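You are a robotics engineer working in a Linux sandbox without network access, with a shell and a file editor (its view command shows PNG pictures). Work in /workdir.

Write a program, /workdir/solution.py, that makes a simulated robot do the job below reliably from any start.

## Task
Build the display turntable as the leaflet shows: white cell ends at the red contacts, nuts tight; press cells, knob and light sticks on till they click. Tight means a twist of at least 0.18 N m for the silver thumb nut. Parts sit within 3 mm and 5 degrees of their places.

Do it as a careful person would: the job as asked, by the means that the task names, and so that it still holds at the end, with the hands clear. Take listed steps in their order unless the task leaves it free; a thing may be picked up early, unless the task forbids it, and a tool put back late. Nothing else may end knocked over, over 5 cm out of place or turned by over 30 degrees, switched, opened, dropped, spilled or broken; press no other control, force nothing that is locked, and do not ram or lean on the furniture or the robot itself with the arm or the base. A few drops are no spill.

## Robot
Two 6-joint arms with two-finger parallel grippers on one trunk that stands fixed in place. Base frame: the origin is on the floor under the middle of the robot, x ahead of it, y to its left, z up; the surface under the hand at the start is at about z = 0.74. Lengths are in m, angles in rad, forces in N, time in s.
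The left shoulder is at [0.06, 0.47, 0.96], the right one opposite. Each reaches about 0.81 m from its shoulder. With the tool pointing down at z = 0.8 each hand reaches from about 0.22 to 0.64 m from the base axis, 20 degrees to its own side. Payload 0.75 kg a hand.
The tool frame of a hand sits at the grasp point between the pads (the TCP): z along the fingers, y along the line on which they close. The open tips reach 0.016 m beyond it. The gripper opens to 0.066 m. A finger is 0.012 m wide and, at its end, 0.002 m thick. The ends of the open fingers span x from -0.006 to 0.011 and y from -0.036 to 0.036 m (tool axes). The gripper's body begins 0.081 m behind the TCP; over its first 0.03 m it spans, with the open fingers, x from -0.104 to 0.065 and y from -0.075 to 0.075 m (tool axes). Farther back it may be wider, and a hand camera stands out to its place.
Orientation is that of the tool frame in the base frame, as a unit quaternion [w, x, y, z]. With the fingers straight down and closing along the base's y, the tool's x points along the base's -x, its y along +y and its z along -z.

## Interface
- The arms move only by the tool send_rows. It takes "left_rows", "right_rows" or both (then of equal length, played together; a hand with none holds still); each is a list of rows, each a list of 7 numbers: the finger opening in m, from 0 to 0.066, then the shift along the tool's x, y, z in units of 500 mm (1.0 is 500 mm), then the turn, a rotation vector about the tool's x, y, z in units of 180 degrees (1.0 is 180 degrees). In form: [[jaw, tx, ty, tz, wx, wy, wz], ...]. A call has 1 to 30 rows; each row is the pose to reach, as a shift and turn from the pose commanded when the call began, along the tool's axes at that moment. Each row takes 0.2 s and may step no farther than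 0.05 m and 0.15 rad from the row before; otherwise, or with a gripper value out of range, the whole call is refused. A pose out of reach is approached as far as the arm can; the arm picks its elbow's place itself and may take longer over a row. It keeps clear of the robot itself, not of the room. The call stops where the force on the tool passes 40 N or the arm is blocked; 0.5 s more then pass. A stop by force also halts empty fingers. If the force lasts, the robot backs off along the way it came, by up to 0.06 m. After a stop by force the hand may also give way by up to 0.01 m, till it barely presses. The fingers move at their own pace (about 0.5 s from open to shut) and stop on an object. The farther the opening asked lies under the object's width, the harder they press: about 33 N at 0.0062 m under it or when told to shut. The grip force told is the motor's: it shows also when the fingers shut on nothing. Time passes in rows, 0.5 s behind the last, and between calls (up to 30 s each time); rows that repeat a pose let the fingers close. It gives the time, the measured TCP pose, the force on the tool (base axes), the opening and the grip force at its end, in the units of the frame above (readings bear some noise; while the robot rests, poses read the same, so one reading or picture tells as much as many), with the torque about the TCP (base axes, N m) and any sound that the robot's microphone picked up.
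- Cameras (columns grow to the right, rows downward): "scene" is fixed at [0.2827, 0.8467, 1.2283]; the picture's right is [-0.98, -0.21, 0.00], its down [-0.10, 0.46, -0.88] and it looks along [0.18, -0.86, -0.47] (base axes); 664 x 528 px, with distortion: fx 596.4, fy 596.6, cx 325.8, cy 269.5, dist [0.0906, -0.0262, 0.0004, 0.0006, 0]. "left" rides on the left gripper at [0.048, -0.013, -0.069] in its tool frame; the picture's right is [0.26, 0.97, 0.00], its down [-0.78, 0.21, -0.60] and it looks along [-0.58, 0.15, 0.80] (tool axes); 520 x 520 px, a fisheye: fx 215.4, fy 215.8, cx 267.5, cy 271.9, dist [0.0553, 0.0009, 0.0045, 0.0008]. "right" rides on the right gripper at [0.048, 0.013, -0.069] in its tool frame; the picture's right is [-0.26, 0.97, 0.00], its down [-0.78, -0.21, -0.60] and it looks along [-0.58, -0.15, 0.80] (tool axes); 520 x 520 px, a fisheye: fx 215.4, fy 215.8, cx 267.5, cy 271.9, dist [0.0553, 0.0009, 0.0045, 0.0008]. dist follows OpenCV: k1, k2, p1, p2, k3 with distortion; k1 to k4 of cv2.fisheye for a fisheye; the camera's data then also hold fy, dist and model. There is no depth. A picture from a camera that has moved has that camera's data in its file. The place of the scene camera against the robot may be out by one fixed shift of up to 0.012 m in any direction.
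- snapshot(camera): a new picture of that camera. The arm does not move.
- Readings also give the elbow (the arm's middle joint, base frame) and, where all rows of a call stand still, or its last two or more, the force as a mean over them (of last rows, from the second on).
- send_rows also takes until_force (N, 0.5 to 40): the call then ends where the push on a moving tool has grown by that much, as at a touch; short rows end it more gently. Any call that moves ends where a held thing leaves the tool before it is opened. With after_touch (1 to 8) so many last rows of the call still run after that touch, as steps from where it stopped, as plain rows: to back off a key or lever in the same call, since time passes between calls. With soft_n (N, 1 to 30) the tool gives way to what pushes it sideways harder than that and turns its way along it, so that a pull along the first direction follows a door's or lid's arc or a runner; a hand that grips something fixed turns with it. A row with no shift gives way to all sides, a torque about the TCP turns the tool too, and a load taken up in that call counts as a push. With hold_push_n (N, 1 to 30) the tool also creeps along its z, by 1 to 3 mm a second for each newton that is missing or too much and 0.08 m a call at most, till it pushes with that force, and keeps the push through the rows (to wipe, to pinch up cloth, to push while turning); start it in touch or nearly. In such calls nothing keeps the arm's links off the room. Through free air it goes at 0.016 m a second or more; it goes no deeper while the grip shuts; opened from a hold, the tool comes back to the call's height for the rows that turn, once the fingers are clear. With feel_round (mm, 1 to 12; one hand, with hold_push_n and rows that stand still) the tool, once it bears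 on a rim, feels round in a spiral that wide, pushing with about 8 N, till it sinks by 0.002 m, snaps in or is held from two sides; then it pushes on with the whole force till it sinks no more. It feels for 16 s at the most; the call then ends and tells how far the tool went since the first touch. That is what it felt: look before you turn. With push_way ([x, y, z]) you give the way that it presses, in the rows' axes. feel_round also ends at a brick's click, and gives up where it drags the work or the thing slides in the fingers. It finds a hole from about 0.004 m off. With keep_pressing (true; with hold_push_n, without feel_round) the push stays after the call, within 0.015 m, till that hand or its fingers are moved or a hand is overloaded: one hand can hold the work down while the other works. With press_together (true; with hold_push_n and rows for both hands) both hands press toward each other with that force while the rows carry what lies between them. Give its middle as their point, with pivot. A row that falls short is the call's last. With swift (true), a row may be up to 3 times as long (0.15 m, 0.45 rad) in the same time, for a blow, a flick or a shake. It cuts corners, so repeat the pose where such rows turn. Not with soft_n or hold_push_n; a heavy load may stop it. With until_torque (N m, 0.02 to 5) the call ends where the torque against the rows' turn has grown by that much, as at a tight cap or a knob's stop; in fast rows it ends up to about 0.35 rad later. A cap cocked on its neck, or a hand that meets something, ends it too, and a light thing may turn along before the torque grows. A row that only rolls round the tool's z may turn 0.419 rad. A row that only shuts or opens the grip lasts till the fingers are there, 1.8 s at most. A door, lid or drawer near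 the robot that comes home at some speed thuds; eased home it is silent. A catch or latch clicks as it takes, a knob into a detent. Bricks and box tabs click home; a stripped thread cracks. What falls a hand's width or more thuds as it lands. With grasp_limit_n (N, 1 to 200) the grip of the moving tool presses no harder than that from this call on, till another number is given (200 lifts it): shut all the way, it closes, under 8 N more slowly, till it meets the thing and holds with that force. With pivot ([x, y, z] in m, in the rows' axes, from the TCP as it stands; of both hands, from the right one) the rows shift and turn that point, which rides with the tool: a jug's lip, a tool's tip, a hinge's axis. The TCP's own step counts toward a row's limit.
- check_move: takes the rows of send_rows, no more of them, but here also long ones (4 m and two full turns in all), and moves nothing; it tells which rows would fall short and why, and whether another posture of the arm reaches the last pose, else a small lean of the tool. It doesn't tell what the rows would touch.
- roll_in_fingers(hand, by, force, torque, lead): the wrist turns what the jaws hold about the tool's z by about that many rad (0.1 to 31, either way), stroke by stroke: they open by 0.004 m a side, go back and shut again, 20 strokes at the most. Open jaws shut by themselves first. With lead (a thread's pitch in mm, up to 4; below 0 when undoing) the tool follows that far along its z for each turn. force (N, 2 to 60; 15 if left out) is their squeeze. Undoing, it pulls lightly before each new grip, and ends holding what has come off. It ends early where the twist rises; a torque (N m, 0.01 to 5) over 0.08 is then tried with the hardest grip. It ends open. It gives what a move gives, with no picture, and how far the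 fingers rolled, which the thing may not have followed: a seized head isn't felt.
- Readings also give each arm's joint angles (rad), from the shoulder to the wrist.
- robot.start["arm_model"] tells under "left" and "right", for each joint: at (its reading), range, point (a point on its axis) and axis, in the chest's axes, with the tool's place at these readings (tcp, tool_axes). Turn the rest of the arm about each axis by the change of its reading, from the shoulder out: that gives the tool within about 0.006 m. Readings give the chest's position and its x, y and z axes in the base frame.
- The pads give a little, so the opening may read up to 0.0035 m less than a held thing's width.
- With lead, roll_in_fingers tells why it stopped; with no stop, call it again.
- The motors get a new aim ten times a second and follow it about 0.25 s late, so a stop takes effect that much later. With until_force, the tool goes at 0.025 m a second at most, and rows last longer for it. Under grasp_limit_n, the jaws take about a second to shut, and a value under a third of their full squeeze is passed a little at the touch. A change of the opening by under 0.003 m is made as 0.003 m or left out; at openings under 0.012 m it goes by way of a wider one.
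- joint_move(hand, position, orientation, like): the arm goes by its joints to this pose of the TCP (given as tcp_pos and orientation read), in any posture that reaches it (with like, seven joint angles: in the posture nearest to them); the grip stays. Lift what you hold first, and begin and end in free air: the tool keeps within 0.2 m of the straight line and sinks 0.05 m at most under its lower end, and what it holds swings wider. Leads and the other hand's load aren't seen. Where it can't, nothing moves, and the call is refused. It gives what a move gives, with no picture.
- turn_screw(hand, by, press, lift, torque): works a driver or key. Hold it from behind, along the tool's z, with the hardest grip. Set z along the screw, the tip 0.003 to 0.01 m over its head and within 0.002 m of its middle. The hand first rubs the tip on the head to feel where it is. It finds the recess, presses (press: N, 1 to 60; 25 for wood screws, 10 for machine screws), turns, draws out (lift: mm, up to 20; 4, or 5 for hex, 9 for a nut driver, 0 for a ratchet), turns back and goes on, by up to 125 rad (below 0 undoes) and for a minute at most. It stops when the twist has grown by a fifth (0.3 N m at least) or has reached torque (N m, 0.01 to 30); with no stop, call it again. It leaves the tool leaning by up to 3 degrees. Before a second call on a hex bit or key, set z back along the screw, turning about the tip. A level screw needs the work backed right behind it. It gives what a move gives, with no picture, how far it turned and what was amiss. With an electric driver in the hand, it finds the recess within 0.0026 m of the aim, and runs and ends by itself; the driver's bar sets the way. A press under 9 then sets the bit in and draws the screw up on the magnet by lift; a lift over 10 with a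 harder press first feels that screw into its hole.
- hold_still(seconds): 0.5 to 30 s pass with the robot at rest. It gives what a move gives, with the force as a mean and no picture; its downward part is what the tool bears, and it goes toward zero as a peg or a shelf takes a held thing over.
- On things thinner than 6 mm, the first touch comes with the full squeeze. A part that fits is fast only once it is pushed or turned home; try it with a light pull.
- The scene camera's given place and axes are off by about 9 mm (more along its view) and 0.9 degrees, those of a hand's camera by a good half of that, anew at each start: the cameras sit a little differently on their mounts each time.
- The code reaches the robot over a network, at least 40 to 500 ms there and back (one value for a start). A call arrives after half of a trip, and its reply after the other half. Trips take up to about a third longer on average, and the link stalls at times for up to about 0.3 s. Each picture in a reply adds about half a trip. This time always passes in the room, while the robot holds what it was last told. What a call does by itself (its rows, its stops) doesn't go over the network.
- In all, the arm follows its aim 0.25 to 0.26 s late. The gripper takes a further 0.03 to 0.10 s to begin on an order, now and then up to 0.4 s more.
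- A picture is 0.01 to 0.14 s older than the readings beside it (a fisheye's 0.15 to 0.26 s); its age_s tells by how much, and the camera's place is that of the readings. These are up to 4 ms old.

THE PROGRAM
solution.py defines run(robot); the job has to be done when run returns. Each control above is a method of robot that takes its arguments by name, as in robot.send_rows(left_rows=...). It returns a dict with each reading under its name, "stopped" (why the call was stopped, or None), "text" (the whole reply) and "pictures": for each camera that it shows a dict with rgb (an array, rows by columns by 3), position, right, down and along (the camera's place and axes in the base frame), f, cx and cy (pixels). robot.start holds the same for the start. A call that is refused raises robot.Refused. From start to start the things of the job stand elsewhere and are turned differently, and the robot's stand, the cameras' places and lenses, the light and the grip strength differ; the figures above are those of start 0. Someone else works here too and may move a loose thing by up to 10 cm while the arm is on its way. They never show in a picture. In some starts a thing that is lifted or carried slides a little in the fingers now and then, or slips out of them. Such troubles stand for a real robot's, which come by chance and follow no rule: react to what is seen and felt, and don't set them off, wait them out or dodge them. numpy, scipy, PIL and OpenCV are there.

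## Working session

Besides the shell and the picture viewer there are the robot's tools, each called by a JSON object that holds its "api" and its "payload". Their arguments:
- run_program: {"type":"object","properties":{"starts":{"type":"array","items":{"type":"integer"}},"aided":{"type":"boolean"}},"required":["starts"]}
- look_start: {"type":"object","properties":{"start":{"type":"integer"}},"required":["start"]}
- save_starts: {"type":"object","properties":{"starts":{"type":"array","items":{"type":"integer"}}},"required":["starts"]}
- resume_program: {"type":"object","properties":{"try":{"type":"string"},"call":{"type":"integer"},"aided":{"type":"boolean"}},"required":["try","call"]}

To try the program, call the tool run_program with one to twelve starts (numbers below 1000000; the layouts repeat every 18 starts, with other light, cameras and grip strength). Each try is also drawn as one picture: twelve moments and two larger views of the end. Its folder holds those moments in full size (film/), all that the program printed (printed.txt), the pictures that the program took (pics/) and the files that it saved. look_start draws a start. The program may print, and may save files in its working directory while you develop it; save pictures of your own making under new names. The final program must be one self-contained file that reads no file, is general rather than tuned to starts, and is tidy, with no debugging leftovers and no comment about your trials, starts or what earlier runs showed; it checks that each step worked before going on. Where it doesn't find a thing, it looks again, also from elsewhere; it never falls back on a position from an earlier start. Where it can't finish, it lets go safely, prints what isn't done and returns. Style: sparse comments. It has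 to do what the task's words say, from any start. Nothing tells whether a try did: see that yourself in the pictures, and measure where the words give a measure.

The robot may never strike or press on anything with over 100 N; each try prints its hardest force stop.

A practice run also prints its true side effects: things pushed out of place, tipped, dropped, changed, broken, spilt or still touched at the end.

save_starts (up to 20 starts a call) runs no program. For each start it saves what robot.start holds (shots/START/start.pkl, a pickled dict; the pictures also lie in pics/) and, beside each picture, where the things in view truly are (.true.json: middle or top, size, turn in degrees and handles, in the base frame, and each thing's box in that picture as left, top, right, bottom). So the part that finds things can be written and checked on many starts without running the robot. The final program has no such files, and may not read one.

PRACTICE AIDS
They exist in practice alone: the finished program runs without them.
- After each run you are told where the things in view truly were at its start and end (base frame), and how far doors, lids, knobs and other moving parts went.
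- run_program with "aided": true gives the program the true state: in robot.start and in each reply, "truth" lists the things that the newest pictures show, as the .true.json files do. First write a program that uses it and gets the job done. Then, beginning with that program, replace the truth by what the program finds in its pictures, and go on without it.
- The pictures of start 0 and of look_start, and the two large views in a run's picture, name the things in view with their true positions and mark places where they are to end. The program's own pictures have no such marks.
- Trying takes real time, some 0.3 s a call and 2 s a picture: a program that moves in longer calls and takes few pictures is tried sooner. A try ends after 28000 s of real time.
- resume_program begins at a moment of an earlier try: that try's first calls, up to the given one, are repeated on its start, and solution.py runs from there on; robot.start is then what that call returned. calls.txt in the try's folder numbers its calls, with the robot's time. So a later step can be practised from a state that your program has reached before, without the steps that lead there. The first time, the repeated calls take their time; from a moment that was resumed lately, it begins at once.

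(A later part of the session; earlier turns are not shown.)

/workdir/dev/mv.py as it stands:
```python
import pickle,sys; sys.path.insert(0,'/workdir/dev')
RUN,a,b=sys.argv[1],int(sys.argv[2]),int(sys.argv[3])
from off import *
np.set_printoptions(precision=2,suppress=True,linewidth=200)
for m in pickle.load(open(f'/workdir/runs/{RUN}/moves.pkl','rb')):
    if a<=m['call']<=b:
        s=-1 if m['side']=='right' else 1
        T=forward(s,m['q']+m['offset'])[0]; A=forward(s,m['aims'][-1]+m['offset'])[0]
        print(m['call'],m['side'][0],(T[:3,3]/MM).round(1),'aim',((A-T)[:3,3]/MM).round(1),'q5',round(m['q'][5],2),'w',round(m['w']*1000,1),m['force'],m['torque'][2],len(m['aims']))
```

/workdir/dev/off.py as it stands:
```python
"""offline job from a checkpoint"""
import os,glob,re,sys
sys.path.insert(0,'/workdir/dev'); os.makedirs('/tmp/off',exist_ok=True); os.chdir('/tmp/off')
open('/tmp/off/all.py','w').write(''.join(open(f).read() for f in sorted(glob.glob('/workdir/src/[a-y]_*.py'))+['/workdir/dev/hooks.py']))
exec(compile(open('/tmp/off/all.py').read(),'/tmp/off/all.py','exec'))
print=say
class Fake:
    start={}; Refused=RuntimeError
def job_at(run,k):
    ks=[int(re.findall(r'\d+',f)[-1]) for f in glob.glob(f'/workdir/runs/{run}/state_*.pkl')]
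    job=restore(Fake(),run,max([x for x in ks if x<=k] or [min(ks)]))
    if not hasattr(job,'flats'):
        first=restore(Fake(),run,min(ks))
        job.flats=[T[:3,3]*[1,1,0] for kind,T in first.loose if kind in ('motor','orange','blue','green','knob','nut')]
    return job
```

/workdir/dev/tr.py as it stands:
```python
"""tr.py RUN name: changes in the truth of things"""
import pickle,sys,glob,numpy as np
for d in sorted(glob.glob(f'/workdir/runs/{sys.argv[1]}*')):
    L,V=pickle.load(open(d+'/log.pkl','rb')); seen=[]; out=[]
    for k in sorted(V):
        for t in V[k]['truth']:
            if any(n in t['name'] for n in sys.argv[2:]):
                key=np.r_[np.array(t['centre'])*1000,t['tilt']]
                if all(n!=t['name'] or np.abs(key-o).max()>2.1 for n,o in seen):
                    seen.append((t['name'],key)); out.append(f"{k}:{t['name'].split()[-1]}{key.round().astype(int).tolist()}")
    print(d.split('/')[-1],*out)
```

{"api": "run_program", "payload": {"starts": [40,54,55,56,57,58,59,60,61,62,63,64], "aided": true}}

```text
start 40: the program ran to its end; ended at 1477 s after 983 calls; force stops 0; side effects: none; picture: runs/054_start40/film.png
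truly, at the start (base frame, m): turntable base middle [0.508, 0.022, 0.77], turned -178.0 degrees; gear motor middle [0.49, -0.343, 0.757], turned -145.0 degrees; green gear middle [0.521, -0.219, 0.754], turned -90.0 degrees; blue gear middle [0.446, -0.219, 0.754], turned -90.0 degrees; orange gear middle [0.604, -0.218, 0.768], turned -90.0 degrees; plywood deck middle [0.505, 0.265, 0.763], turned -90.0 degrees; red wheel middle [0.34, 0.355, 0.751], turned -90.0 degrees; red wheel middle [0.34, 0.295, 0.751], turned -90.0 degrees; red wheel middle [0.34, 0.235, 0.751], turned -90.0 degrees; red wheel middle [0.34, 0.175, 0.751], turned -90.0 degrees; round platter middle [0.662, -0.373, 0.763], turned -155.0 degrees; green backdrop middle [0.623, 0.265, 0.794], turned -90.0 degrees; round cell middle [0.366, -0.253, 0.757], turned -90.0 degrees; round cell middle [0.366, -0.353, 0.757], turned -90.0 degrees; silver thumb nut middle [0.385, 0.355, 0.752], turned -90.0 degrees; silver thumb nut middle [0.385, 0.295, 0.752], turned -90.0 degrees
truly, at the end (base frame, m): turntable base middle [0.362, 0.019, 0.77], turned -89.0 degrees; gear motor middle [0.359, -0.048, 0.759], turned 1.0 degrees; plywood deck middle [0.362, 0.019, 0.794], turned -89.0 degrees; red wheel middle [0.36, 0.063, 0.798], turned 1.0 degrees; round platter middle [0.361, 0.02, 0.817], turned -93.0 degrees; green backdrop middle [0.438, 0.019, 0.841], turned -89.0 degrees; round cell middle [0.338, 0.086, 0.763], turned -90.0 degrees; round cell middle [0.382, 0.087, 0.763], turned -89.0 degrees; silver thumb nut middle [0.292, 0.107, 0.799], turned -152.0 degrees; silver thumb nut middle [0.428, 0.11, 0.799], turned -137.0 degrees; silver thumb nut middle [0.295, -0.073, 0.799],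 turned 159.0 degrees; silver thumb nut middle [0.431, -0.07, 0.799], turned 117.0 degrees; speed knob middle [0.292, -0.023, 0.803], turned -52.0 degrees; light stick middle [0.36, 0.107, 0.825], turned -59.0 degrees; light stick middle [0.363, -0.07, 0.825], turned -164.0 degrees; gear tray middle [0.487, -0.302, 0.747], turned -90.0 degrees
68@158 TROUBLE stopped in row 4 (left hand): the arm was blocked; the commanded pose is now the measured one 
111@222 TROUBLE stopped in row 5 (left hand): the arm was blocked; the commanded pose is now the measured one 
The turntable is built.
built 20 backdrop [2, 2]

start 54: the program ran to its end; ended at 1507 s after 1019 calls; force stops 0; side effects: none; picture: runs/054_start54/film.png
truly, at the start (base frame, m): turntable base middle [0.47, 0.032, 0.77], turned -87.0 degrees; gear motor middle [0.435, -0.25, 0.757], turned 0.0 degrees; green gear middle [0.51, -0.172, 0.754], turned -90.0 degrees; blue gear middle [0.435, -0.172, 0.754], turned -90.0 degrees; orange gear middle [0.593, -0.172, 0.768], turned -90.0 degrees; plywood deck middle [0.516, 0.316, 0.763], turned -92.0 degrees; red wheel middle [0.354, 0.411, 0.751], turned -92.0 degrees; red wheel middle [0.352, 0.351, 0.751], turned -92.0 degrees; red wheel middle [0.35, 0.291, 0.751], turned -92.0 degrees; red wheel middle [0.349, 0.231, 0.751], turned -92.0 degrees; round platter middle [0.562, -0.329, 0.767], turned 91.0 degrees; green backdrop middle [0.634, 0.313, 0.794], turned -92.0 degrees; round cell middle [0.354, -0.205, 0.757], turned -90.0 degrees; round cell middle [0.354, -0.305, 0.757], turned -90.0 degrees; silver thumb nut middle [0.399, 0.41, 0.752], turned -92.0 degrees; silver thumb nut middle [0.397, 0.35, 0.752], turned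 -92.0 degrees
truly, at the end (base frame, m): turntable base middle [0.365, 0.06, 0.77], turned -93.0 degrees; gear motor middle [0.357, -0.007, 0.759], turned -3.0 degrees; plywood deck middle [0.364, 0.059, 0.794], turned -93.0 degrees; red wheel middle [0.365, 0.104, 0.798], turned -3.0 degrees; round platter middle [0.364, 0.06, 0.817], turned 133.0 degrees; green backdrop middle [0.439, 0.055, 0.841], turned -93.0 degrees; round cell middle [0.346, 0.129, 0.763], turned -94.0 degrees; round cell middle [0.39, 0.127, 0.764], turned -93.0 degrees; silver thumb nut middle [0.301, 0.153, 0.799], turned -133.0 degrees; silver thumb nut middle [0.437, 0.146, 0.799], turned -135.0 degrees; silver thumb nut middle [0.292, -0.027, 0.799], turned -160.0 degrees; silver thumb nut middle [0.428, -0.033, 0.799], turned -153.0 degrees; speed knob middle [0.292, 0.023, 0.803], turned -33.0 degrees; light stick middle [0.369, 0.147, 0.825], turned -64.0 degrees; light stick middle [0.359, -0.029, 0.825], turned -168.0 degrees; deck tray middle [0.487, 0.318, 0.753], turned -92.0 degrees
93@192 TROUBLE stopped in row 5 (left hand): the arm was blocked; the commanded pose is now the measured one 
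The turntable is built.
built 20 backdrop [1, 1]

start 55: the program ran to its end; ended at 2215 s after 1175 calls; force stops 0; side effects: none; picture: runs/054_start55/film.png
truly, at the start (base frame, m): turntable base middle [0.556, 0.069, 0.77], turned -103.0 degrees; gear motor middle [0.485, -0.2, 0.757], turned 0.0 degrees; green gear middle [0.56, -0.122, 0.754], turned -90.0 degrees; blue gear middle [0.485, -0.122, 0.754], turned -90.0 degrees; orange gear middle [0.643, -0.122, 0.768], turned -90.0 degrees; plywood deck middle [0.555, 0.365, 0.763], turned -90.0 degrees; red wheel middle [0.39, 0.455, 0.751], turned -90.0 degrees; red wheel middle [0.39, 0.395, 0.751], turned -90.0 degrees; red wheel middle [0.39, 0.335, 0.751], turned -90.0 degrees; red wheel middle [0.39, 0.275, 0.751], turned -90.0 degrees; round platter middle [0.669, -0.299, 0.766], turned 172.0 degrees; green backdrop middle [0.673, 0.365, 0.794], turned -90.0 degrees; round cell middle [0.404, -0.155, 0.757], turned -90.0 degrees; round cell middle [0.404, -0.255, 0.757], turned -90.0 degrees; silver thumb nut middle [0.435, 0.455, 0.752], turned -90.0 degrees; silver thumb nut middle [0.435, 0.395, 0.752], turned -90.0 degrees
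truly, at the end (base frame, m): turntable base middle [0.388, 0.045, 0.77], turned -94.0 degrees; gear motor middle [0.38, -0.021, 0.759], turned -4.0 degrees; plywood deck middle [0.388, 0.046, 0.794], turned -94.0 degrees; red wheel middle [0.391, 0.09, 0.798], turned -4.0 degrees; round platter middle [0.388, 0.046, 0.817], turned -146.0 degrees; green backdrop middle [0.464, 0.041, 0.841], turned -94.0 degrees; round cell middle [0.371, 0.115, 0.763], turned -95.0 degrees; round cell middle [0.414, 0.112, 0.763], turned -94.0 degrees; silver thumb nut middle [0.45, -0.049, 0.799], turned 168.0 degrees; silver thumb nut middle [0.462, 0.131, 0.799], turned -146.0 degrees; silver thumb nut middle [0.326, 0.14, 0.799], turned -152.0 degrees; silver thumb nut middle [0.314, -0.04, 0.799], turned -152.0 degrees; speed knob middle [0.315, 0.011, 0.803], turned -63.0 degrees; light stick middle [0.382, -0.042, 0.825], turned -109.0 degrees; light stick middle [0.393, 0.133, 0.826], turned -160.0 degrees; deck tray middle [0.532, 0.366, 0.753], turned -90.0 degrees
1079@2053 TROUBLE the backdrop is not home yet 
1109@2100 TROUBLE the backdrop is not home yet 
1138@2145 TROUBLE the backdrop is not home yet 
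The turntable is built.
built 20 backdrop [3, 3]

start 56: the program ran to its end; ended at 1706 s after 985 calls; force stops 0; side effects: none; picture: runs/054_start56/film.png
truly, at the start (base frame, m): turntable base middle [0.426, 0.034, 0.77], turned 13.0 degrees; gear motor middle [0.397, -0.248, 0.757], turned -2.0 degrees; green gear middle [0.474, -0.172, 0.754], turned -92.0 degrees; blue gear middle [0.399, -0.17, 0.754], turned -92.0 degrees; orange gear middle [0.557, -0.175, 0.768], turned -92.0 degrees; plywood deck middle [0.457, 0.315, 0.763], turned -92.0 degrees; red wheel middle [0.295, 0.41, 0.751], turned -92.0 degrees; red wheel middle [0.293, 0.35, 0.751], turned -92.0 degrees; red wheel middle [0.291, 0.29, 0.751], turned -92.0 degrees; red wheel middle [0.29, 0.23, 0.751], turned -92.0 degrees; round platter middle [0.591, -0.35, 0.765], turned 13.0 degrees; green backdrop middle [0.575, 0.312, 0.794], turned -92.0 degrees; round cell middle [0.317, -0.2, 0.757], turned -92.0 degrees; round cell middle [0.314, -0.3, 0.757], turned -92.0 degrees; silver thumb nut middle [0.34, 0.409, 0.752], turned -92.0 degrees; silver thumb nut middle [0.338, 0.349, 0.752], turned -92.0 degrees
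truly, at the end (base frame, m): turntable base middle [0.356, 0.051, 0.77], turned -95.0 degrees; gear motor middle [0.347, -0.016, 0.759], turned -5.0 degrees; plywood deck middle [0.356, 0.051, 0.794], turned -95.0 degrees; red wheel middle [0.36, 0.095, 0.798], turned -5.0 degrees; round platter middle [0.357, 0.05, 0.817], turned 68.0 degrees; green backdrop middle [0.432, 0.044, 0.841], turned -95.0 degrees; round cell middle [0.34, 0.12, 0.763], turned -95.0 degrees; round cell middle [0.384, 0.116, 0.763], turned -95.0 degrees; silver thumb nut middle [0.296, 0.146, 0.799], turned -136.0 degrees; silver thumb nut middle [0.432, 0.134, 0.799], turned -139.0 degrees; silver thumb nut middle [0.281, -0.033, 0.799], turned -155.0 degrees; silver thumb nut middle [0.416, -0.045, 0.799], turned -122.0 degrees; speed knob middle [0.283, 0.017, 0.803], turned -52.0 degrees; light stick middle [0.364, 0.138, 0.825], turned -65.0 degrees; light stick middle [0.349, -0.037, 0.825], turned 143.0 degrees; deck tray middle [0.426, 0.316, 0.753], turned -91.0 degrees
923@1608 TROUBLE the backdrop is not home yet 
947@1642 TROUBLE the backdrop is not home yet 
The turntable is built.
built 20 backdrop [2, 2]

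start 57: the program ran to its end; ended at 1856 s after 969 calls; force stops 0; side effects: none; picture: runs/054_start57/film.png
truly, at the start (base frame, m): turntable base middle [0.398, 0.08, 0.77], turned -39.0 degrees; gear motor middle [0.417, -0.203, 0.757], turned 98.0 degrees; green gear middle [0.461, -0.117, 0.754], turned -89.0 degrees; blue gear middle [0.386, -0.118, 0.754], turned -89.0 degrees; orange gear middle [0.544, -0.115, 0.768], turned -89.0 degrees; plywood deck middle [0.452, 0.368, 0.763], turned -89.0 degrees; red wheel middle [0.285, 0.454, 0.751], turned -89.0 degrees; red wheel middle [0.287, 0.394, 0.751], turned -89.0 degrees; red wheel middle [0.288, 0.334, 0.751], turned -89.0 degrees; red wheel middle [0.289, 0.274, 0.751], turned -89.0 degrees; round platter middle [0.54, -0.242, 0.767], turned -101.0 degrees; green backdrop middle [0.57, 0.37, 0.794], turned -89.0 degrees; round cell middle [0.305, -0.152, 0.757], turned -89.0 degrees; round cell middle [0.307, -0.252, 0.757], turned -89.0 degrees; silver thumb nut middle [0.33, 0.455, 0.752], turned -89.0 degrees; silver thumb nut middle [0.332, 0.395, 0.752], turned -89.0 degrees
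truly, at the end (base frame, m): turntable base middle [0.355, 0.054, 0.77], turned -92.0 degrees; gear motor middle [0.349, -0.013, 0.759], turned -2.0 degrees; plywood deck middle [0.354, 0.055, 0.794], turned -92.0 degrees; round platter middle [0.354, 0.054, 0.817], turned -74.0 degrees; green backdrop middle [0.43, 0.052, 0.841], turned -92.0 degrees; silver thumb nut middle [0.284, -0.034, 0.799], turned -180.0 degrees; silver thumb nut middle [0.289, 0.146, 0.799], turned -156.0 degrees; silver thumb nut middle [0.425, 0.142, 0.799], turned -132.0 degrees; silver thumb nut middle [0.42, -0.038, 0.799], turned 170.0 degrees; speed knob middle [0.283, 0.017, 0.803], turned -86.0 degrees; light stick middle [0.352, -0.033, 0.825], turned -89.0 degrees; light stick middle [0.357, 0.143, 0.825], turned 148.0 degrees; deck tray middle [0.421, 0.368, 0.753], turned -89.0 degrees; gear tray middle [0.427, -0.2, 0.747], turned -89.0 degrees
The turntable is built.
built 20 backdrop [2, 2]

start 58: the program ran to its end; ended at 1734 s after 1108 calls; force stops 0; side effects: none; picture: runs/054_start58/film.png
truly, at the start (base frame, m): turntable base middle [0.508, 0.022, 0.77], turned -178.0 degrees; gear motor middle [0.49, -0.343, 0.757], turned -145.0 degrees; green gear middle [0.521, -0.219, 0.754], turned -90.0 degrees; blue gear middle [0.446, -0.219, 0.754], turned -90.0 degrees; orange gear middle [0.604, -0.218, 0.768], turned -90.0 degrees; plywood deck middle [0.505, 0.265, 0.763], turned -90.0 degrees; red wheel middle [0.34, 0.355, 0.751], turned -90.0 degrees; red wheel middle [0.34, 0.295, 0.751], turned -90.0 degrees; red wheel middle [0.34, 0.235, 0.751], turned -90.0 degrees; red wheel middle [0.34, 0.175, 0.751], turned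 -90.0 degrees; round platter middle [0.662, -0.373, 0.763], turned -155.0 degrees; green backdrop middle [0.623, 0.265, 0.794], turned -90.0 degrees; round cell middle [0.366, -0.253, 0.757], turned -90.0 degrees; round cell middle [0.366, -0.353, 0.757], turned -90.0 degrees; silver thumb nut middle [0.385, 0.355, 0.752], turned -90.0 degrees; silver thumb nut middle [0.385, 0.295, 0.752], turned -90.0 degrees
truly, at the end (base frame, m): turntable base middle [0.353, 0.014, 0.77], turned -93.0 degrees; gear motor middle [0.346, -0.053, 0.759], turned -2.0 degrees; plywood deck middle [0.352, 0.014, 0.794], turned -93.0 degrees; round platter middle [0.352, 0.014, 0.817], turned -100.0 degrees; green backdrop middle [0.428, 0.011, 0.841], turned -93.0 degrees; silver thumb nut middle [0.289, 0.107, 0.799], turned -148.0 degrees; silver thumb nut middle [0.425, 0.101, 0.799], turned -135.0 degrees; silver thumb nut middle [0.281, -0.073, 0.799], turned 149.0 degrees; silver thumb nut middle [0.417, -0.079, 0.799], turned 169.0 degrees; speed knob middle [0.281, -0.022, 0.803], turned -52.0 degrees; light stick middle [0.349, -0.075, 0.825], turned -108.0 degrees; light stick middle [0.357, 0.102, 0.825], turned -150.0 degrees; gear tray middle [0.487, -0.302, 0.747], turned -90.0 degrees; deck tray middle [0.474, 0.265, 0.753], turned -90.0 degrees
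1014@1604 TROUBLE the backdrop is not home yet 
1042@1639 TROUBLE the backdrop is not home yet 
1071@1675 TROUBLE the backdrop is not home yet 
The turntable is built.
built 20 backdrop [2, 2]

start 59: the program ran to its end; ended at 1665 s after 1028 calls; force stops 0; side effects: none; picture: runs/054_start59/film.png
truly, at the start (base frame, m): turntable base middle [0.509, 0.034, 0.77], turned 20.0 degrees; gear motor middle [0.551, -0.254, 0.757], turned -179.0 degrees; green gear middle [0.585, -0.17, 0.754], turned -92.0 degrees; blue gear middle [0.51, -0.168, 0.754], turned -92.0 degrees; orange gear middle [0.668, -0.173, 0.768], turned -92.0 degrees; plywood deck middle [0.555, 0.315, 0.763], turned -90.0 degrees; red wheel middle [0.39, 0.405, 0.751], turned -90.0 degrees; red wheel middle [0.39, 0.345, 0.751], turned -90.0 degrees; red wheel middle [0.39, 0.285, 0.751], turned -90.0 degrees; red wheel middle [0.39, 0.225, 0.751], turned -90.0 degrees; round platter middle [0.69, -0.32, 0.765], turned -117.0 degrees; green backdrop middle [0.673, 0.315, 0.794], turned -90.0 degrees; round cell middle [0.428, -0.198, 0.757], turned -92.0 degrees; round cell middle [0.424, -0.298, 0.757], turned -92.0 degrees; silver thumb nut middle [0.435, 0.405, 0.752], turned -90.0 degrees; silver thumb nut middle [0.435, 0.345, 0.752], turned -90.0 degrees
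truly, at the end (base frame, m): turntable base middle [0.378, 0.017, 0.77], turned -91.0 degrees; gear motor middle [0.372, -0.05, 0.759], turned -1.0 degrees; plywood deck middle [0.377, 0.017, 0.794], turned -92.0 degrees; round platter middle [0.377, 0.018, 0.817], turned -74.0 degrees; green backdrop middle [0.451, 0.015, 0.841], turned -92.0 degrees; silver thumb nut middle [0.447, 0.105, 0.799], turned -141.0 degrees; silver thumb nut middle [0.312, 0.108, 0.799], turned -160.0 degrees; silver thumb nut middle [0.308, -0.071, 0.799], turned -107.0 degrees; silver thumb nut middle [0.443, -0.074, 0.799], turned -129.0 degrees; speed knob middle [0.306, -0.021, 0.803], turned 63.0 degrees; light stick middle [0.38, 0.105, 0.825], turned -91.0 degrees; light stick middle [0.375, -0.072, 0.825], turned -164.0 degrees; deck tray middle [0.524, 0.317, 0.753], turned -90.0 degrees; gear tray middle [0.547, -0.252, 0.747], turned -92.0 degrees
994@1610 TROUBLE the backdrop is not home yet 
The turntable is built.
built 20 backdrop [0, 0]

start 60: the program ran to its end; ended at 1599 s after 1066 calls; force stops 0; side effects: none; picture: runs/054_start60/film.png
truly, at the start (base frame, m): turntable base middle [0.489, 0.081, 0.77], turned -160.0 degrees; gear motor middle [0.437, -0.19, 0.757], turned -83.0 degrees; green gear middle [0.525, -0.115, 0.754], turned -91.0 degrees; blue gear middle [0.45, -0.114, 0.754], turned -91.0 degrees; orange gear middle [0.608, -0.116, 0.768], turned -91.0 degrees; plywood deck middle [0.505, 0.365, 0.763], turned -90.0 degrees; red wheel middle [0.34, 0.455, 0.751], turned -90.0 degrees; red wheel middle [0.34, 0.395, 0.751], turned -90.0 degrees; red wheel middle [0.34, 0.335, 0.751], turned -90.0 degrees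; red wheel middle [0.34, 0.275, 0.751], turned -90.0 degrees; round platter middle [0.662, -0.269, 0.763], turned 34.0 degrees; green backdrop middle [0.623, 0.365, 0.794], turned -90.0 degrees; round cell middle [0.369, -0.147, 0.757], turned -91.0 degrees; round cell middle [0.368, -0.247, 0.757], turned -91.0 degrees; silver thumb nut middle [0.385, 0.455, 0.752], turned -90.0 degrees; silver thumb nut middle [0.385, 0.395, 0.752], turned -90.0 degrees
truly, at the end (base frame, m): turntable base middle [0.35, 0.053, 0.77], turned -93.0 degrees; gear motor middle [0.343, -0.013, 0.759], turned -2.0 degrees; plywood deck middle [0.35, 0.053, 0.794], turned -93.0 degrees; round platter middle [0.351, 0.054, 0.817], turned 74.0 degrees; green backdrop middle [0.425, 0.05, 0.841], turned -93.0 degrees; silver thumb nut middle [0.422, 0.14, 0.799], turned -169.0 degrees; silver thumb nut middle [0.287, 0.146, 0.799], turned -163.0 degrees; silver thumb nut middle [0.278, -0.034, 0.799], turned -158.0 degrees; silver thumb nut middle [0.414, -0.04, 0.799], turned -170.0 degrees; speed knob middle [0.278, 0.018, 0.803], turned 162.0 degrees; light stick middle [0.356, 0.141, 0.825], turned -63.0 degrees; light stick middle [0.345, -0.035, 0.825], turned 164.0 degrees; deck tray middle [0.475, 0.366, 0.753], turned -90.0 degrees; gear tray middle [0.49, -0.198, 0.747], turned -91.0 degrees
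The turntable is built.
built 20 backdrop [0, 0]

start 61: the program ran to its end; ended at 1468 s after 975 calls; force stops 0; side effects: none; picture: runs/054_start61/film.png
truly, at the start (base frame, m): turntable base middle [0.409, 0.067, 0.77], turned 27.0 degrees; gear motor middle [0.399, -0.189, 0.757], turned 62.0 degrees; green gear middle [0.46, -0.122, 0.754], turned -90.0 degrees; blue gear middle [0.385, -0.122, 0.754], turned -90.0 degrees; orange gear middle [0.543, -0.122, 0.768], turned -90.0 degrees; plywood deck middle [0.464, 0.361, 0.763], turned -90.0 degrees; red wheel middle [0.299, 0.45, 0.751], turned -90.0 degrees; red wheel middle [0.299, 0.39, 0.751], turned -90.0 degrees; red wheel middle [0.299, 0.33, 0.751], turned -90.0 degrees; red wheel middle [0.3, 0.27, 0.751], turned -90.0 degrees; round platter middle [0.521, -0.24, 0.767], turned -80.0 degrees; green backdrop middle [0.582, 0.362, 0.794], turned -90.0 degrees; round cell middle [0.304, -0.155, 0.757], turned -90.0 degrees; round cell middle [0.304, -0.255, 0.757], turned -90.0 degrees; silver thumb nut middle [0.344, 0.451, 0.752], turned -90.0 degrees; silver thumb nut middle [0.344, 0.391, 0.752], turned -90.0 degrees
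truly, at the end (base frame, m): turntable base middle [0.36, 0.046, 0.77], turned -92.0 degrees; gear motor middle [0.353, -0.021, 0.759], turned -3.0 degrees; plywood deck middle [0.359, 0.047, 0.794], turned -92.0 degrees; round platter middle [0.36, 0.047, 0.817], turned -54.0 degrees; green backdrop middle [0.435, 0.043, 0.841], turned -92.0 degrees; silver thumb nut middle [0.296, 0.139, 0.799], turned -166.0 degrees; silver thumb nut middle [0.289, -0.041, 0.799], turned -154.0 degrees; silver thumb nut middle [0.432, 0.133, 0.799], turned -143.0 degrees; silver thumb nut middle [0.424, -0.046, 0.799], turned -166.0 degrees; speed knob middle [0.288, 0.01, 0.803], turned -63.0 degrees; light stick middle [0.363, 0.135, 0.825], turned -62.0 degrees; light stick middle [0.356, -0.041, 0.825], turned 163.0 degrees; deck tray middle [0.434, 0.362, 0.753], turned -90.0 degrees; gear tray middle [0.425, -0.205, 0.747], turned -90.0 degrees
The turntable is built.
built 20 backdrop [2, 2]

start 62: the program ran to its end; ended at 762 s after 452 calls; force stops 0; side effects: none; picture: runs/054_start62/film.png
truly, at the start (base frame, m): turntable base middle [0.474, -0.008, 0.77], turned -168.0 degrees; gear motor middle [0.435, -0.3, 0.757], turned 0.0 degrees; green gear middle [0.51, -0.222, 0.754], turned -90.0 degrees; blue gear middle [0.435, -0.222, 0.754], turned -90.0 degrees; orange gear middle [0.593, -0.222, 0.768], turned -90.0 degrees; plywood deck middle [0.502, 0.267, 0.763], turned -87.0 degrees; red wheel middle [0.333, 0.349, 0.751], turned -87.0 degrees; red wheel middle [0.335, 0.289, 0.751], turned -87.0 degrees; red wheel middle [0.338, 0.229, 0.751], turned -87.0 degrees; red wheel middle [0.341, 0.169, 0.751], turned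 -87.0 degrees; round platter middle [0.597, -0.356, 0.767], turned 126.0 degrees; green backdrop middle [0.62, 0.273, 0.794], turned -87.0 degrees; round cell middle [0.354, -0.255, 0.757], turned -90.0 degrees; round cell middle [0.354, -0.355, 0.757], turned -90.0 degrees; silver thumb nut middle [0.378, 0.351, 0.752], turned -87.0 degrees; silver thumb nut middle [0.38, 0.291, 0.752], turned -87.0 degrees
truly, at the end (base frame, m): turntable base middle [0.361, 0.012, 0.77], turned -91.0 degrees; gear motor middle [0.355, -0.054, 0.759], turned -1.0 degrees; orange gear middle [0.36, 0.012, 0.788], turned -66.0 degrees; plywood deck middle [0.358, 0.012, 0.791], turned -141.0 degrees; red wheel middle [0.333, 0.349, 0.751], turned -87.0 degrees; red wheel middle [0.336, 0.289, 0.751], turned -87.0 degrees; red wheel middle [0.338, 0.229, 0.751], turned -87.0 degrees; red wheel middle [0.341, 0.169, 0.751], turned -87.0 degrees; round platter middle [0.597, -0.356, 0.767], turned 126.0 degrees; green backdrop middle [0.62, 0.273, 0.794], turned -87.0 degrees; round cell middle [0.34, 0.081, 0.763], turned -92.0 degrees; round cell middle [0.383, 0.08, 0.763], turned -91.0 degrees; silver thumb nut middle [0.378, 0.351, 0.752], turned -87.0 degrees; silver thumb nut middle [0.38, 0.291, 0.752], turned -87.0 degrees; silver thumb nut middle [0.383, 0.231, 0.752], turned -87.0 degrees; silver thumb nut middle [0.386, 0.171, 0.752], turned -87.0 degrees
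298@524 TROUBLE stopped in row 4 (left hand): the held thing left the tool; the commanded pose is now the measured one 
318@553 TROUBLE the base is nowhere to be seen 
338@583 TROUBLE the base is nowhere to be seen 
358@612 TROUBLE the base is nowhere to be seen 
378@642 TROUBLE the base is nowhere to be seen 
398@673 TROUBLE the base is nowhere to be seen 
418@702 TROUBLE the base is nowhere to be seen 
438@732 TROUBLE the base is nowhere to be seen 
GAVE UP: the base is nowhere to be seen. Not fitted: deck, thumb nut, thumb nut, thumb nut, thumb nut, wheel, wheel, wheel, wheel, knob, platter, light stick, light stick, backdrop.
built 6 backdrop [0, 0]

start 63: the program ran to its end; ended at 1654 s after 980 calls; force stops 0; side effects: none; picture: runs/054_start63/film.png
truly, at the start (base frame, m): turntable base middle [0.463, 0.081, 0.77], turned 116.0 degrees; gear motor middle [0.454, -0.206, 0.757], turned -92.0 degrees; green gear middle [0.51, -0.122, 0.754], turned -90.0 degrees; blue gear middle [0.435, -0.122, 0.754], turned -90.0 degrees; orange gear middle [0.593, -0.122, 0.768], turned -90.0 degrees; plywood deck middle [0.505, 0.365, 0.763], turned -90.0 degrees; red wheel middle [0.34, 0.455, 0.751], turned -90.0 degrees; red wheel middle [0.34, 0.395, 0.751], turned -90.0 degrees; red wheel middle [0.34, 0.335, 0.751], turned -90.0 degrees; red wheel middle [0.34, 0.275, 0.751], turned -90.0 degrees; round platter middle [0.58, -0.291, 0.767], turned 31.0 degrees; green backdrop middle [0.623, 0.365, 0.794], turned -90.0 degrees; round cell middle [0.354, -0.155, 0.757], turned -90.0 degrees; round cell middle [0.354, -0.255, 0.757], turned -90.0 degrees; silver thumb nut middle [0.385, 0.455, 0.752], turned -90.0 degrees; silver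 thumb nut middle [0.385, 0.395, 0.752], turned -90.0 degrees
truly, at the end (base frame, m): turntable base middle [0.368, 0.049, 0.77], turned -93.0 degrees; gear motor middle [0.36, -0.018, 0.759], turned -2.0 degrees; plywood deck middle [0.367, 0.049, 0.794], turned -93.0 degrees; round platter middle [0.369, 0.048, 0.817], turned 89.0 degrees; green backdrop middle [0.443, 0.045, 0.841], turned -93.0 degrees; silver thumb nut middle [0.296, -0.038, 0.799], turned -180.0 degrees; silver thumb nut middle [0.44, 0.136, 0.799], turned -147.0 degrees; silver thumb nut middle [0.304, 0.142, 0.799], turned -140.0 degrees; silver thumb nut middle [0.432, -0.044, 0.799], turned -143.0 degrees; speed knob middle [0.295, 0.013, 0.803], turned -21.0 degrees; light stick middle [0.372, 0.137, 0.825], turned -63.0 degrees; light stick middle [0.363, -0.039, 0.825], turned 162.0 degrees; deck tray middle [0.475, 0.366, 0.753], turned -90.0 degrees; gear tray middle [0.475, -0.205, 0.747], turned -90.0 degrees
The turntable is built.
built 20 backdrop [1, 1]

start 64: the program ran to its end; ended at 1921 s after 1002 calls; force stops 0; side effects: none; picture: runs/054_start64/film.png
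truly, at the start (base frame, m): turntable base middle [0.504, 0.066, 0.77], turned 78.0 degrees; gear motor middle [0.489, -0.199, 0.757], turned 1.0 degrees; green gear middle [0.563, -0.119, 0.754], turned -89.0 degrees; blue gear middle [0.488, -0.121, 0.754], turned -89.0 degrees; orange gear middle [0.646, -0.118, 0.768], turned -89.0 degrees; plywood deck middle [0.546, 0.369, 0.763], turned -83.0 degrees; red wheel middle [0.371, 0.437, 0.751], turned -83.0 degrees; red wheel middle [0.378, 0.378, 0.751], turned -83.0 degrees; red wheel middle [0.386, 0.318, 0.751], turned -83.0 degrees; red wheel middle [0.393, 0.259, 0.751], turned -83.0 degrees; round platter middle [0.623, -0.277, 0.767], turned -7.0 degrees; green backdrop middle [0.663, 0.383, 0.794], turned -83.0 degrees; round cell middle [0.407, -0.155, 0.757], turned -89.0 degrees; round cell middle [0.409, -0.255, 0.757], turned -89.0 degrees; silver thumb nut middle [0.415, 0.443, 0.752], turned -83.0 degrees; silver thumb nut middle [0.423, 0.383, 0.752], turned -83.0 degrees
truly, at the end (base frame, m): turntable base middle [0.413, 0.073, 0.77], turned -114.0 degrees; gear motor middle [0.381, 0.014, 0.759], turned -24.0 degrees; plywood deck middle [0.414, 0.073, 0.794], turned -114.0 degrees; round platter middle [0.414, 0.073, 0.817], turned 30.0 degrees; green backdrop middle [0.482, 0.041, 0.841], turned -114.0 degrees; silver thumb nut middle [0.314, 0.019, 0.799], turned -167.0 degrees; silver thumb nut middle [0.388, 0.183, 0.799], turned -132.0 degrees; silver thumb nut middle [0.512, 0.126, 0.799], turned -131.0 degrees; silver thumb nut middle [0.438, -0.037, 0.799], turned -130.0 degrees; speed knob middle [0.333, 0.065, 0.803], turned -134.0 degrees; light stick middle [0.378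, -0.008, 0.825], turned -72.0 degrees; light stick middle [0.45, 0.153, 0.825], turned -147.0 degrees; deck tray middle [0.514, 0.364, 0.753], turned -83.0 degrees; gear tray middle [0.529, -0.203, 0.747], turned -89.0 degrees
The turntable is built.
built 20 backdrop [2, 2]
```

```bash
cd /workdir; sed -n '/done 5/,$p' runs/054_start62/notes.txt | cut -c1-180 | head -20; python3 dev/mv.py 054_start62 290 302 | cut -c1-130; python3 dev/tr.py 054_start62 "plywood deck" | cut -c1-600; for s in 55 58 56; do sed -n '/done 18/,$p' runs/054_start$s/notes.txt | grep -v "rub\|base \|in hand\|sink\|peck" | cut -c1-150; done
```

```text
== 278 t=488 done 5
285@503 pick deck 0.942 607 [-1.7 0.3 1.2] lean 0.33 skew 0 left
290@510   gripped [-0.0 -1.2 -1.2] 29.5
294@518   in hand 0.829 446 [-0.4 -0.1 3.6] [-0.1 0.3 0.6]
294@518   base 0.829 446 [0.0 0.0 0.0]
   #298 send_rows: stopped in row 4 (left hand): the held thing left the tool; the commanded pose is now the measured one
298@524 TROUBLE stopped in row 4 (left hand): the held thing left the tool; the commanded pose is now the measured one 
318@553 TROUBLE the base is nowhere to be seen 
338@583 TROUBLE the base is nowhere to be seen 
358@612 TROUBLE the base is nowhere to be seen 
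378@642 TROUBLE the base is nowhere to be seen 
398@673 TROUBLE the base is nowhere to be seen 
418@702 TROUBLE the base is nowhere to be seen 
438@732 TROUBLE the base is nowhere to be seen 
GAVE UP: the base is nowhere to be seen. Not fitted: deck, thumb nut, thumb nut, thumb nut, thumb nut, wheel, wheel, wheel, wheel, knob, platter, light stick, light stick, backdrop
built 6 backdrop [0, 0]
290 l [502.3 266.3 775.5] aim [ 5.3 -5.5  8.6] q5 -0.27 w 29.5 [-2.3  2.5  1.5] -0.14 2
291 l [500.5 266.8 800.7] aim [ 9.5 -7.1 24.8] q5 -0.26 w 29.5 [ 0.2 -0.9 -5. ] 0.1 4
292 l [359.4  11.5 847. ] aim [ 1.7 -3.2  6.7] q5 0.22 w 29.5 [ 0.6 -1.1  1. ] -0.01 20
295 l [359.5  14.  835.5] aim [ 7.3 -4.5 23.9] q5 0.23 w 29.5 [  5.9 -10.   -3.2] -0.07 2
296 l [360.7  16.9 835.9] aim [ 8.5 -8.3 29.3] q5 0.23 w 29.5 [-1.  -0.2 -4.9] -0.08 2
297 l [362.9  13.  840.5] aim [ 6.9 -7.2 27.8] q5 0.23 w 29.5 [ 0.   1.  -4.4] 0.06 3
299 l [362.8  14.1 832. ] aim [ 3.4 -5.  15.7] q5 0.23 w 0.0 [-1.2  1.9 -0.2] 0.01 1
300 l [362.7  14.2 832.1] aim [ 3.5 -5.1 15.6] q5 0.23 w 12.1 [-1.2  1.4  0.3] 0.02 2
301 l [362.4  15.9 849.7] aim [ 4.5 -7.6 31. ] q5 0.24 w 12.1 [-0.3 -0.3 -2.8] -0.06 3
054_start62 5:deck[502, 267, 763, 0] 294:deck[358, 11, 829, 1] 306:deck[358, 12, 791, 4]
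== 1022 t=1952 done 18
1025@1960 pick backdrop 0.878 105 [4.9 -1.6 -1.0] lean 6.03 skew 4.5 left
1030@1970   gripped [3.4 1.2 6.0] 37
1036@1978   prop [2.4 0.3 13.8] [5.3 -4.7 29.1] [5.3 -6.4 29.5] [6.7 -2.8 29.9]
1042@1988 found backdrop 1.10@665,377,744
1042@1988 ADOPT backdrop [665.2 377.3 793.8] tilt 0.0662 true off [-7.8 11.3 -0.2] tilt 0
1045@1997 pick backdrop 0.904 106 [3.6 -0.3 -0.9] lean 5.97 skew 4.5 left
1051@2008   gripped [1.7 0.3 6.5] 2.9
1066@2036   push 6 [0.6 0.3 1.0] [3.2 -1.6 12.9]
1069@2038   level [0.2 -0.1 3.8] [-0.3 0.6 57.3]
== 1069 t=2038 entered
1074@2047   prop [0.4 1.4 3.6] [0.3 1.9 0.2] [-1.8 4.6 -1.0] [-1.8 4.6 -1.0]
1079@2053   check 0.96 109 [0.1 -0.8 -0.4] [-6.9 -0.3 0.2]
1079@2053 TROUBLE the backdrop is not home yet 
1094@2079   gripped [1.1 0.0 1.1] 2.9
1096@2082   push 6 [0.0 0.3 0.2] [1.4 -1.4 11.9]
1104@2094   prop [-0.2 3.7 0.5] [-0.4 2.9 0.1] [-1.1 3.3 -0.1] [0.3 4.2 -1.8]
1109@2100   check 0.857 119 [-0.6 -0.6 -0.3] [-3.0 -0.1 0.1]
1109@2100 TROUBLE the backdrop is not home yet 
1124@2126   gripped [-0.1 -1.2 1.2] 2.9
1126@2129   push 6 [-2.3 -1.2 1.0] [-4.9 2.2 8.7]
1133@2139   prop [0.0 4.0 0.2] [-0.1 3.5 -0.0] [1.0 3.5 -0.2] [0.2 4.6 -0.9]
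1138@2145   check 0.942 103 [-0.9 -1.4 -0.8] [-3.2 -0.3 0.1]
1138@2145 TROUBLE the backdrop is not home yet 
1153@2170   gripped [-0.2 0.9 -1.4] 2.9
1154@2172   push 6 [0.8 0.9 -1.8] [2.4 -1.9 12.9]
1161@2182   prop [-0.1 2.3 0.3] [0.7 0.8 -1.2] [-0.5 1.3 -1.9] [-0.2 3.2 -3.5]
1166@2188   check 0.962 103 [0.2 -0.5 -0.7] [-2.4 -0.1 0.1]
== 1166 t=2188 done 19
The turntable is built.
built 20 backdrop [3, 3]
== 963 t=1536 done 18
966@1543 pick backdrop 0.879 116 [3.3 0.2 -0.1] lean 11.9 skew 0 left
969@1548   gripped [-0.3 -0.1 -0.6] 2.9
987@1573   push 6 [0.7 1.4 2.6] [0.4 0.7 11.9]
990@1575   level [9.5 0.5 4.4] [-6.0 0.3 57.0]
1000@1588   push 6 [-0.9 1.2 -1.4] [0.3 -1.4 11.4]
1003@1591   level [-1.4 -0.7 -1.9] [0.4 -0.5 57.3]
== 1003 t=1591 entered
1009@1598   prop [-1.1 1.7 0.3] [-1.3 1.3 0.5] [-1.0 1.7 0.3] [-1.5 2.4 0.2]
1014@1604   check 0.934 105 [0.2 -0.1 0.4] [6.9 0.3 -0.0]
1014@1604 TROUBLE the backdrop is not home yet 
1029@1624   gripped [-0.3 1.4 -2.1] 2.9
1030@1626   push 6 [0.2 1.3 -2.2] [-1.2 1.6 10.6]
1037@1634   prop [-1.0 1.6 0.5] [-0.4 0.6 -0.5] [-0.8 0.8 -0.6] [-0.1 1.7 -1.2]
1042@1639   check 0.933 145 [0.3 -0.3 0.1] [7.0 0.4 -0.1]
1042@1639 TROUBLE the backdrop is not home yet 
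1057@1660   gripped [-0.8 -0.5 -1.9] 2.9
1058@1662   push 6 [-1.0 -0.6 -2.0] [0.4 0.5 10.0]
1066@1670   prop [-0.6 2.3 0.4] [-0.5 0.7 0.3] [-0.5 0.8 0.0] [-1.4 1.8 0.2]
1071@1675   check 0.97 107 [-0.4 -1.8 -0.4] [-6.3 -0.5 -0.0]
1071@1675 TROUBLE the backdrop is not home yet 
1085@1695   gripped [-0.3 -0.5 -2.0] 2.9
1086@1696   push 6 [-0.0 -0.5 -2.1] [3.8 -4.7 12.8]
1094@1705   prop [-0.5 1.4 1.0] [0.1 0.8 0.3] [-1.0 1.3 0.2] [-0.1 2.5 0.5]
1099@1710   check 0.97 105 [-0.4 -0.7 -0.4] [-1.8 -0.5 -0.3]
== 1099 t=1710 done 19
The turntable is built.
built 20 backdrop [2, 2]
== 890 t=1560 done 18
893@1566 pick backdrop 0.915 114 [2.5 -1.1 -0.3] lean 0.126 skew 0 left
897@1572   gripped [-0.4 -0.1 -0.2] 2.7
907@1590   push 6 [-0.3 0.7 -1.0] [1.3 -1.1 11.7]
910@1592   level [-0.5 -0.8 -0.6] [0.1 0.2 57.3]
== 910 t=1592 entered
918@1603   prop [-0.9 2.0 0.2] [-1.0 0.7 -0.0] [-1.0 0.7 -0.0] [-1.3 1.0 0.4]
923@1608   check 0.938 107 [-0.4 -0.0 -0.8] [-3.0 0.2 0.1]
923@1608 TROUBLE the backdrop is not home yet 
935@1627   gripped [-0.7 0.9 -0.3] 2.7
936@1629   push 6 [-0.4 0.8 -0.4] [0.0 0.0 13.0]
942@1636   prop [-0.6 2.2 0.4] [-0.4 0.1 0.2] [-1.4 1.5 0.0] [-1.4 1.5 0.0]
947@1642   check 0.939 95 [0.1 -0.7 -0.1] [7.0 0.3 -0.1]
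947@1642 TROUBLE the backdrop is not home yet 
962@1664   gripped [0.9 -0.6 -0.8] 2.7
963@1666   push 6 [-0.5 -0.5 -1.1] [5.0 -5.0 12.1]
971@1675   prop [-0.5 2.1 0.3] [-0.1 0.7 0.1] [-0.9 0.9 -0.0] [1.2 2.7 0.5]
976@1681   check 0.846 127 [-0.3 -0.2 -0.3] [-1.4 0.3 0.1]
== 976 t=1681 done 19
The turntable is built.
built 20 backdrop [2, 2]
```

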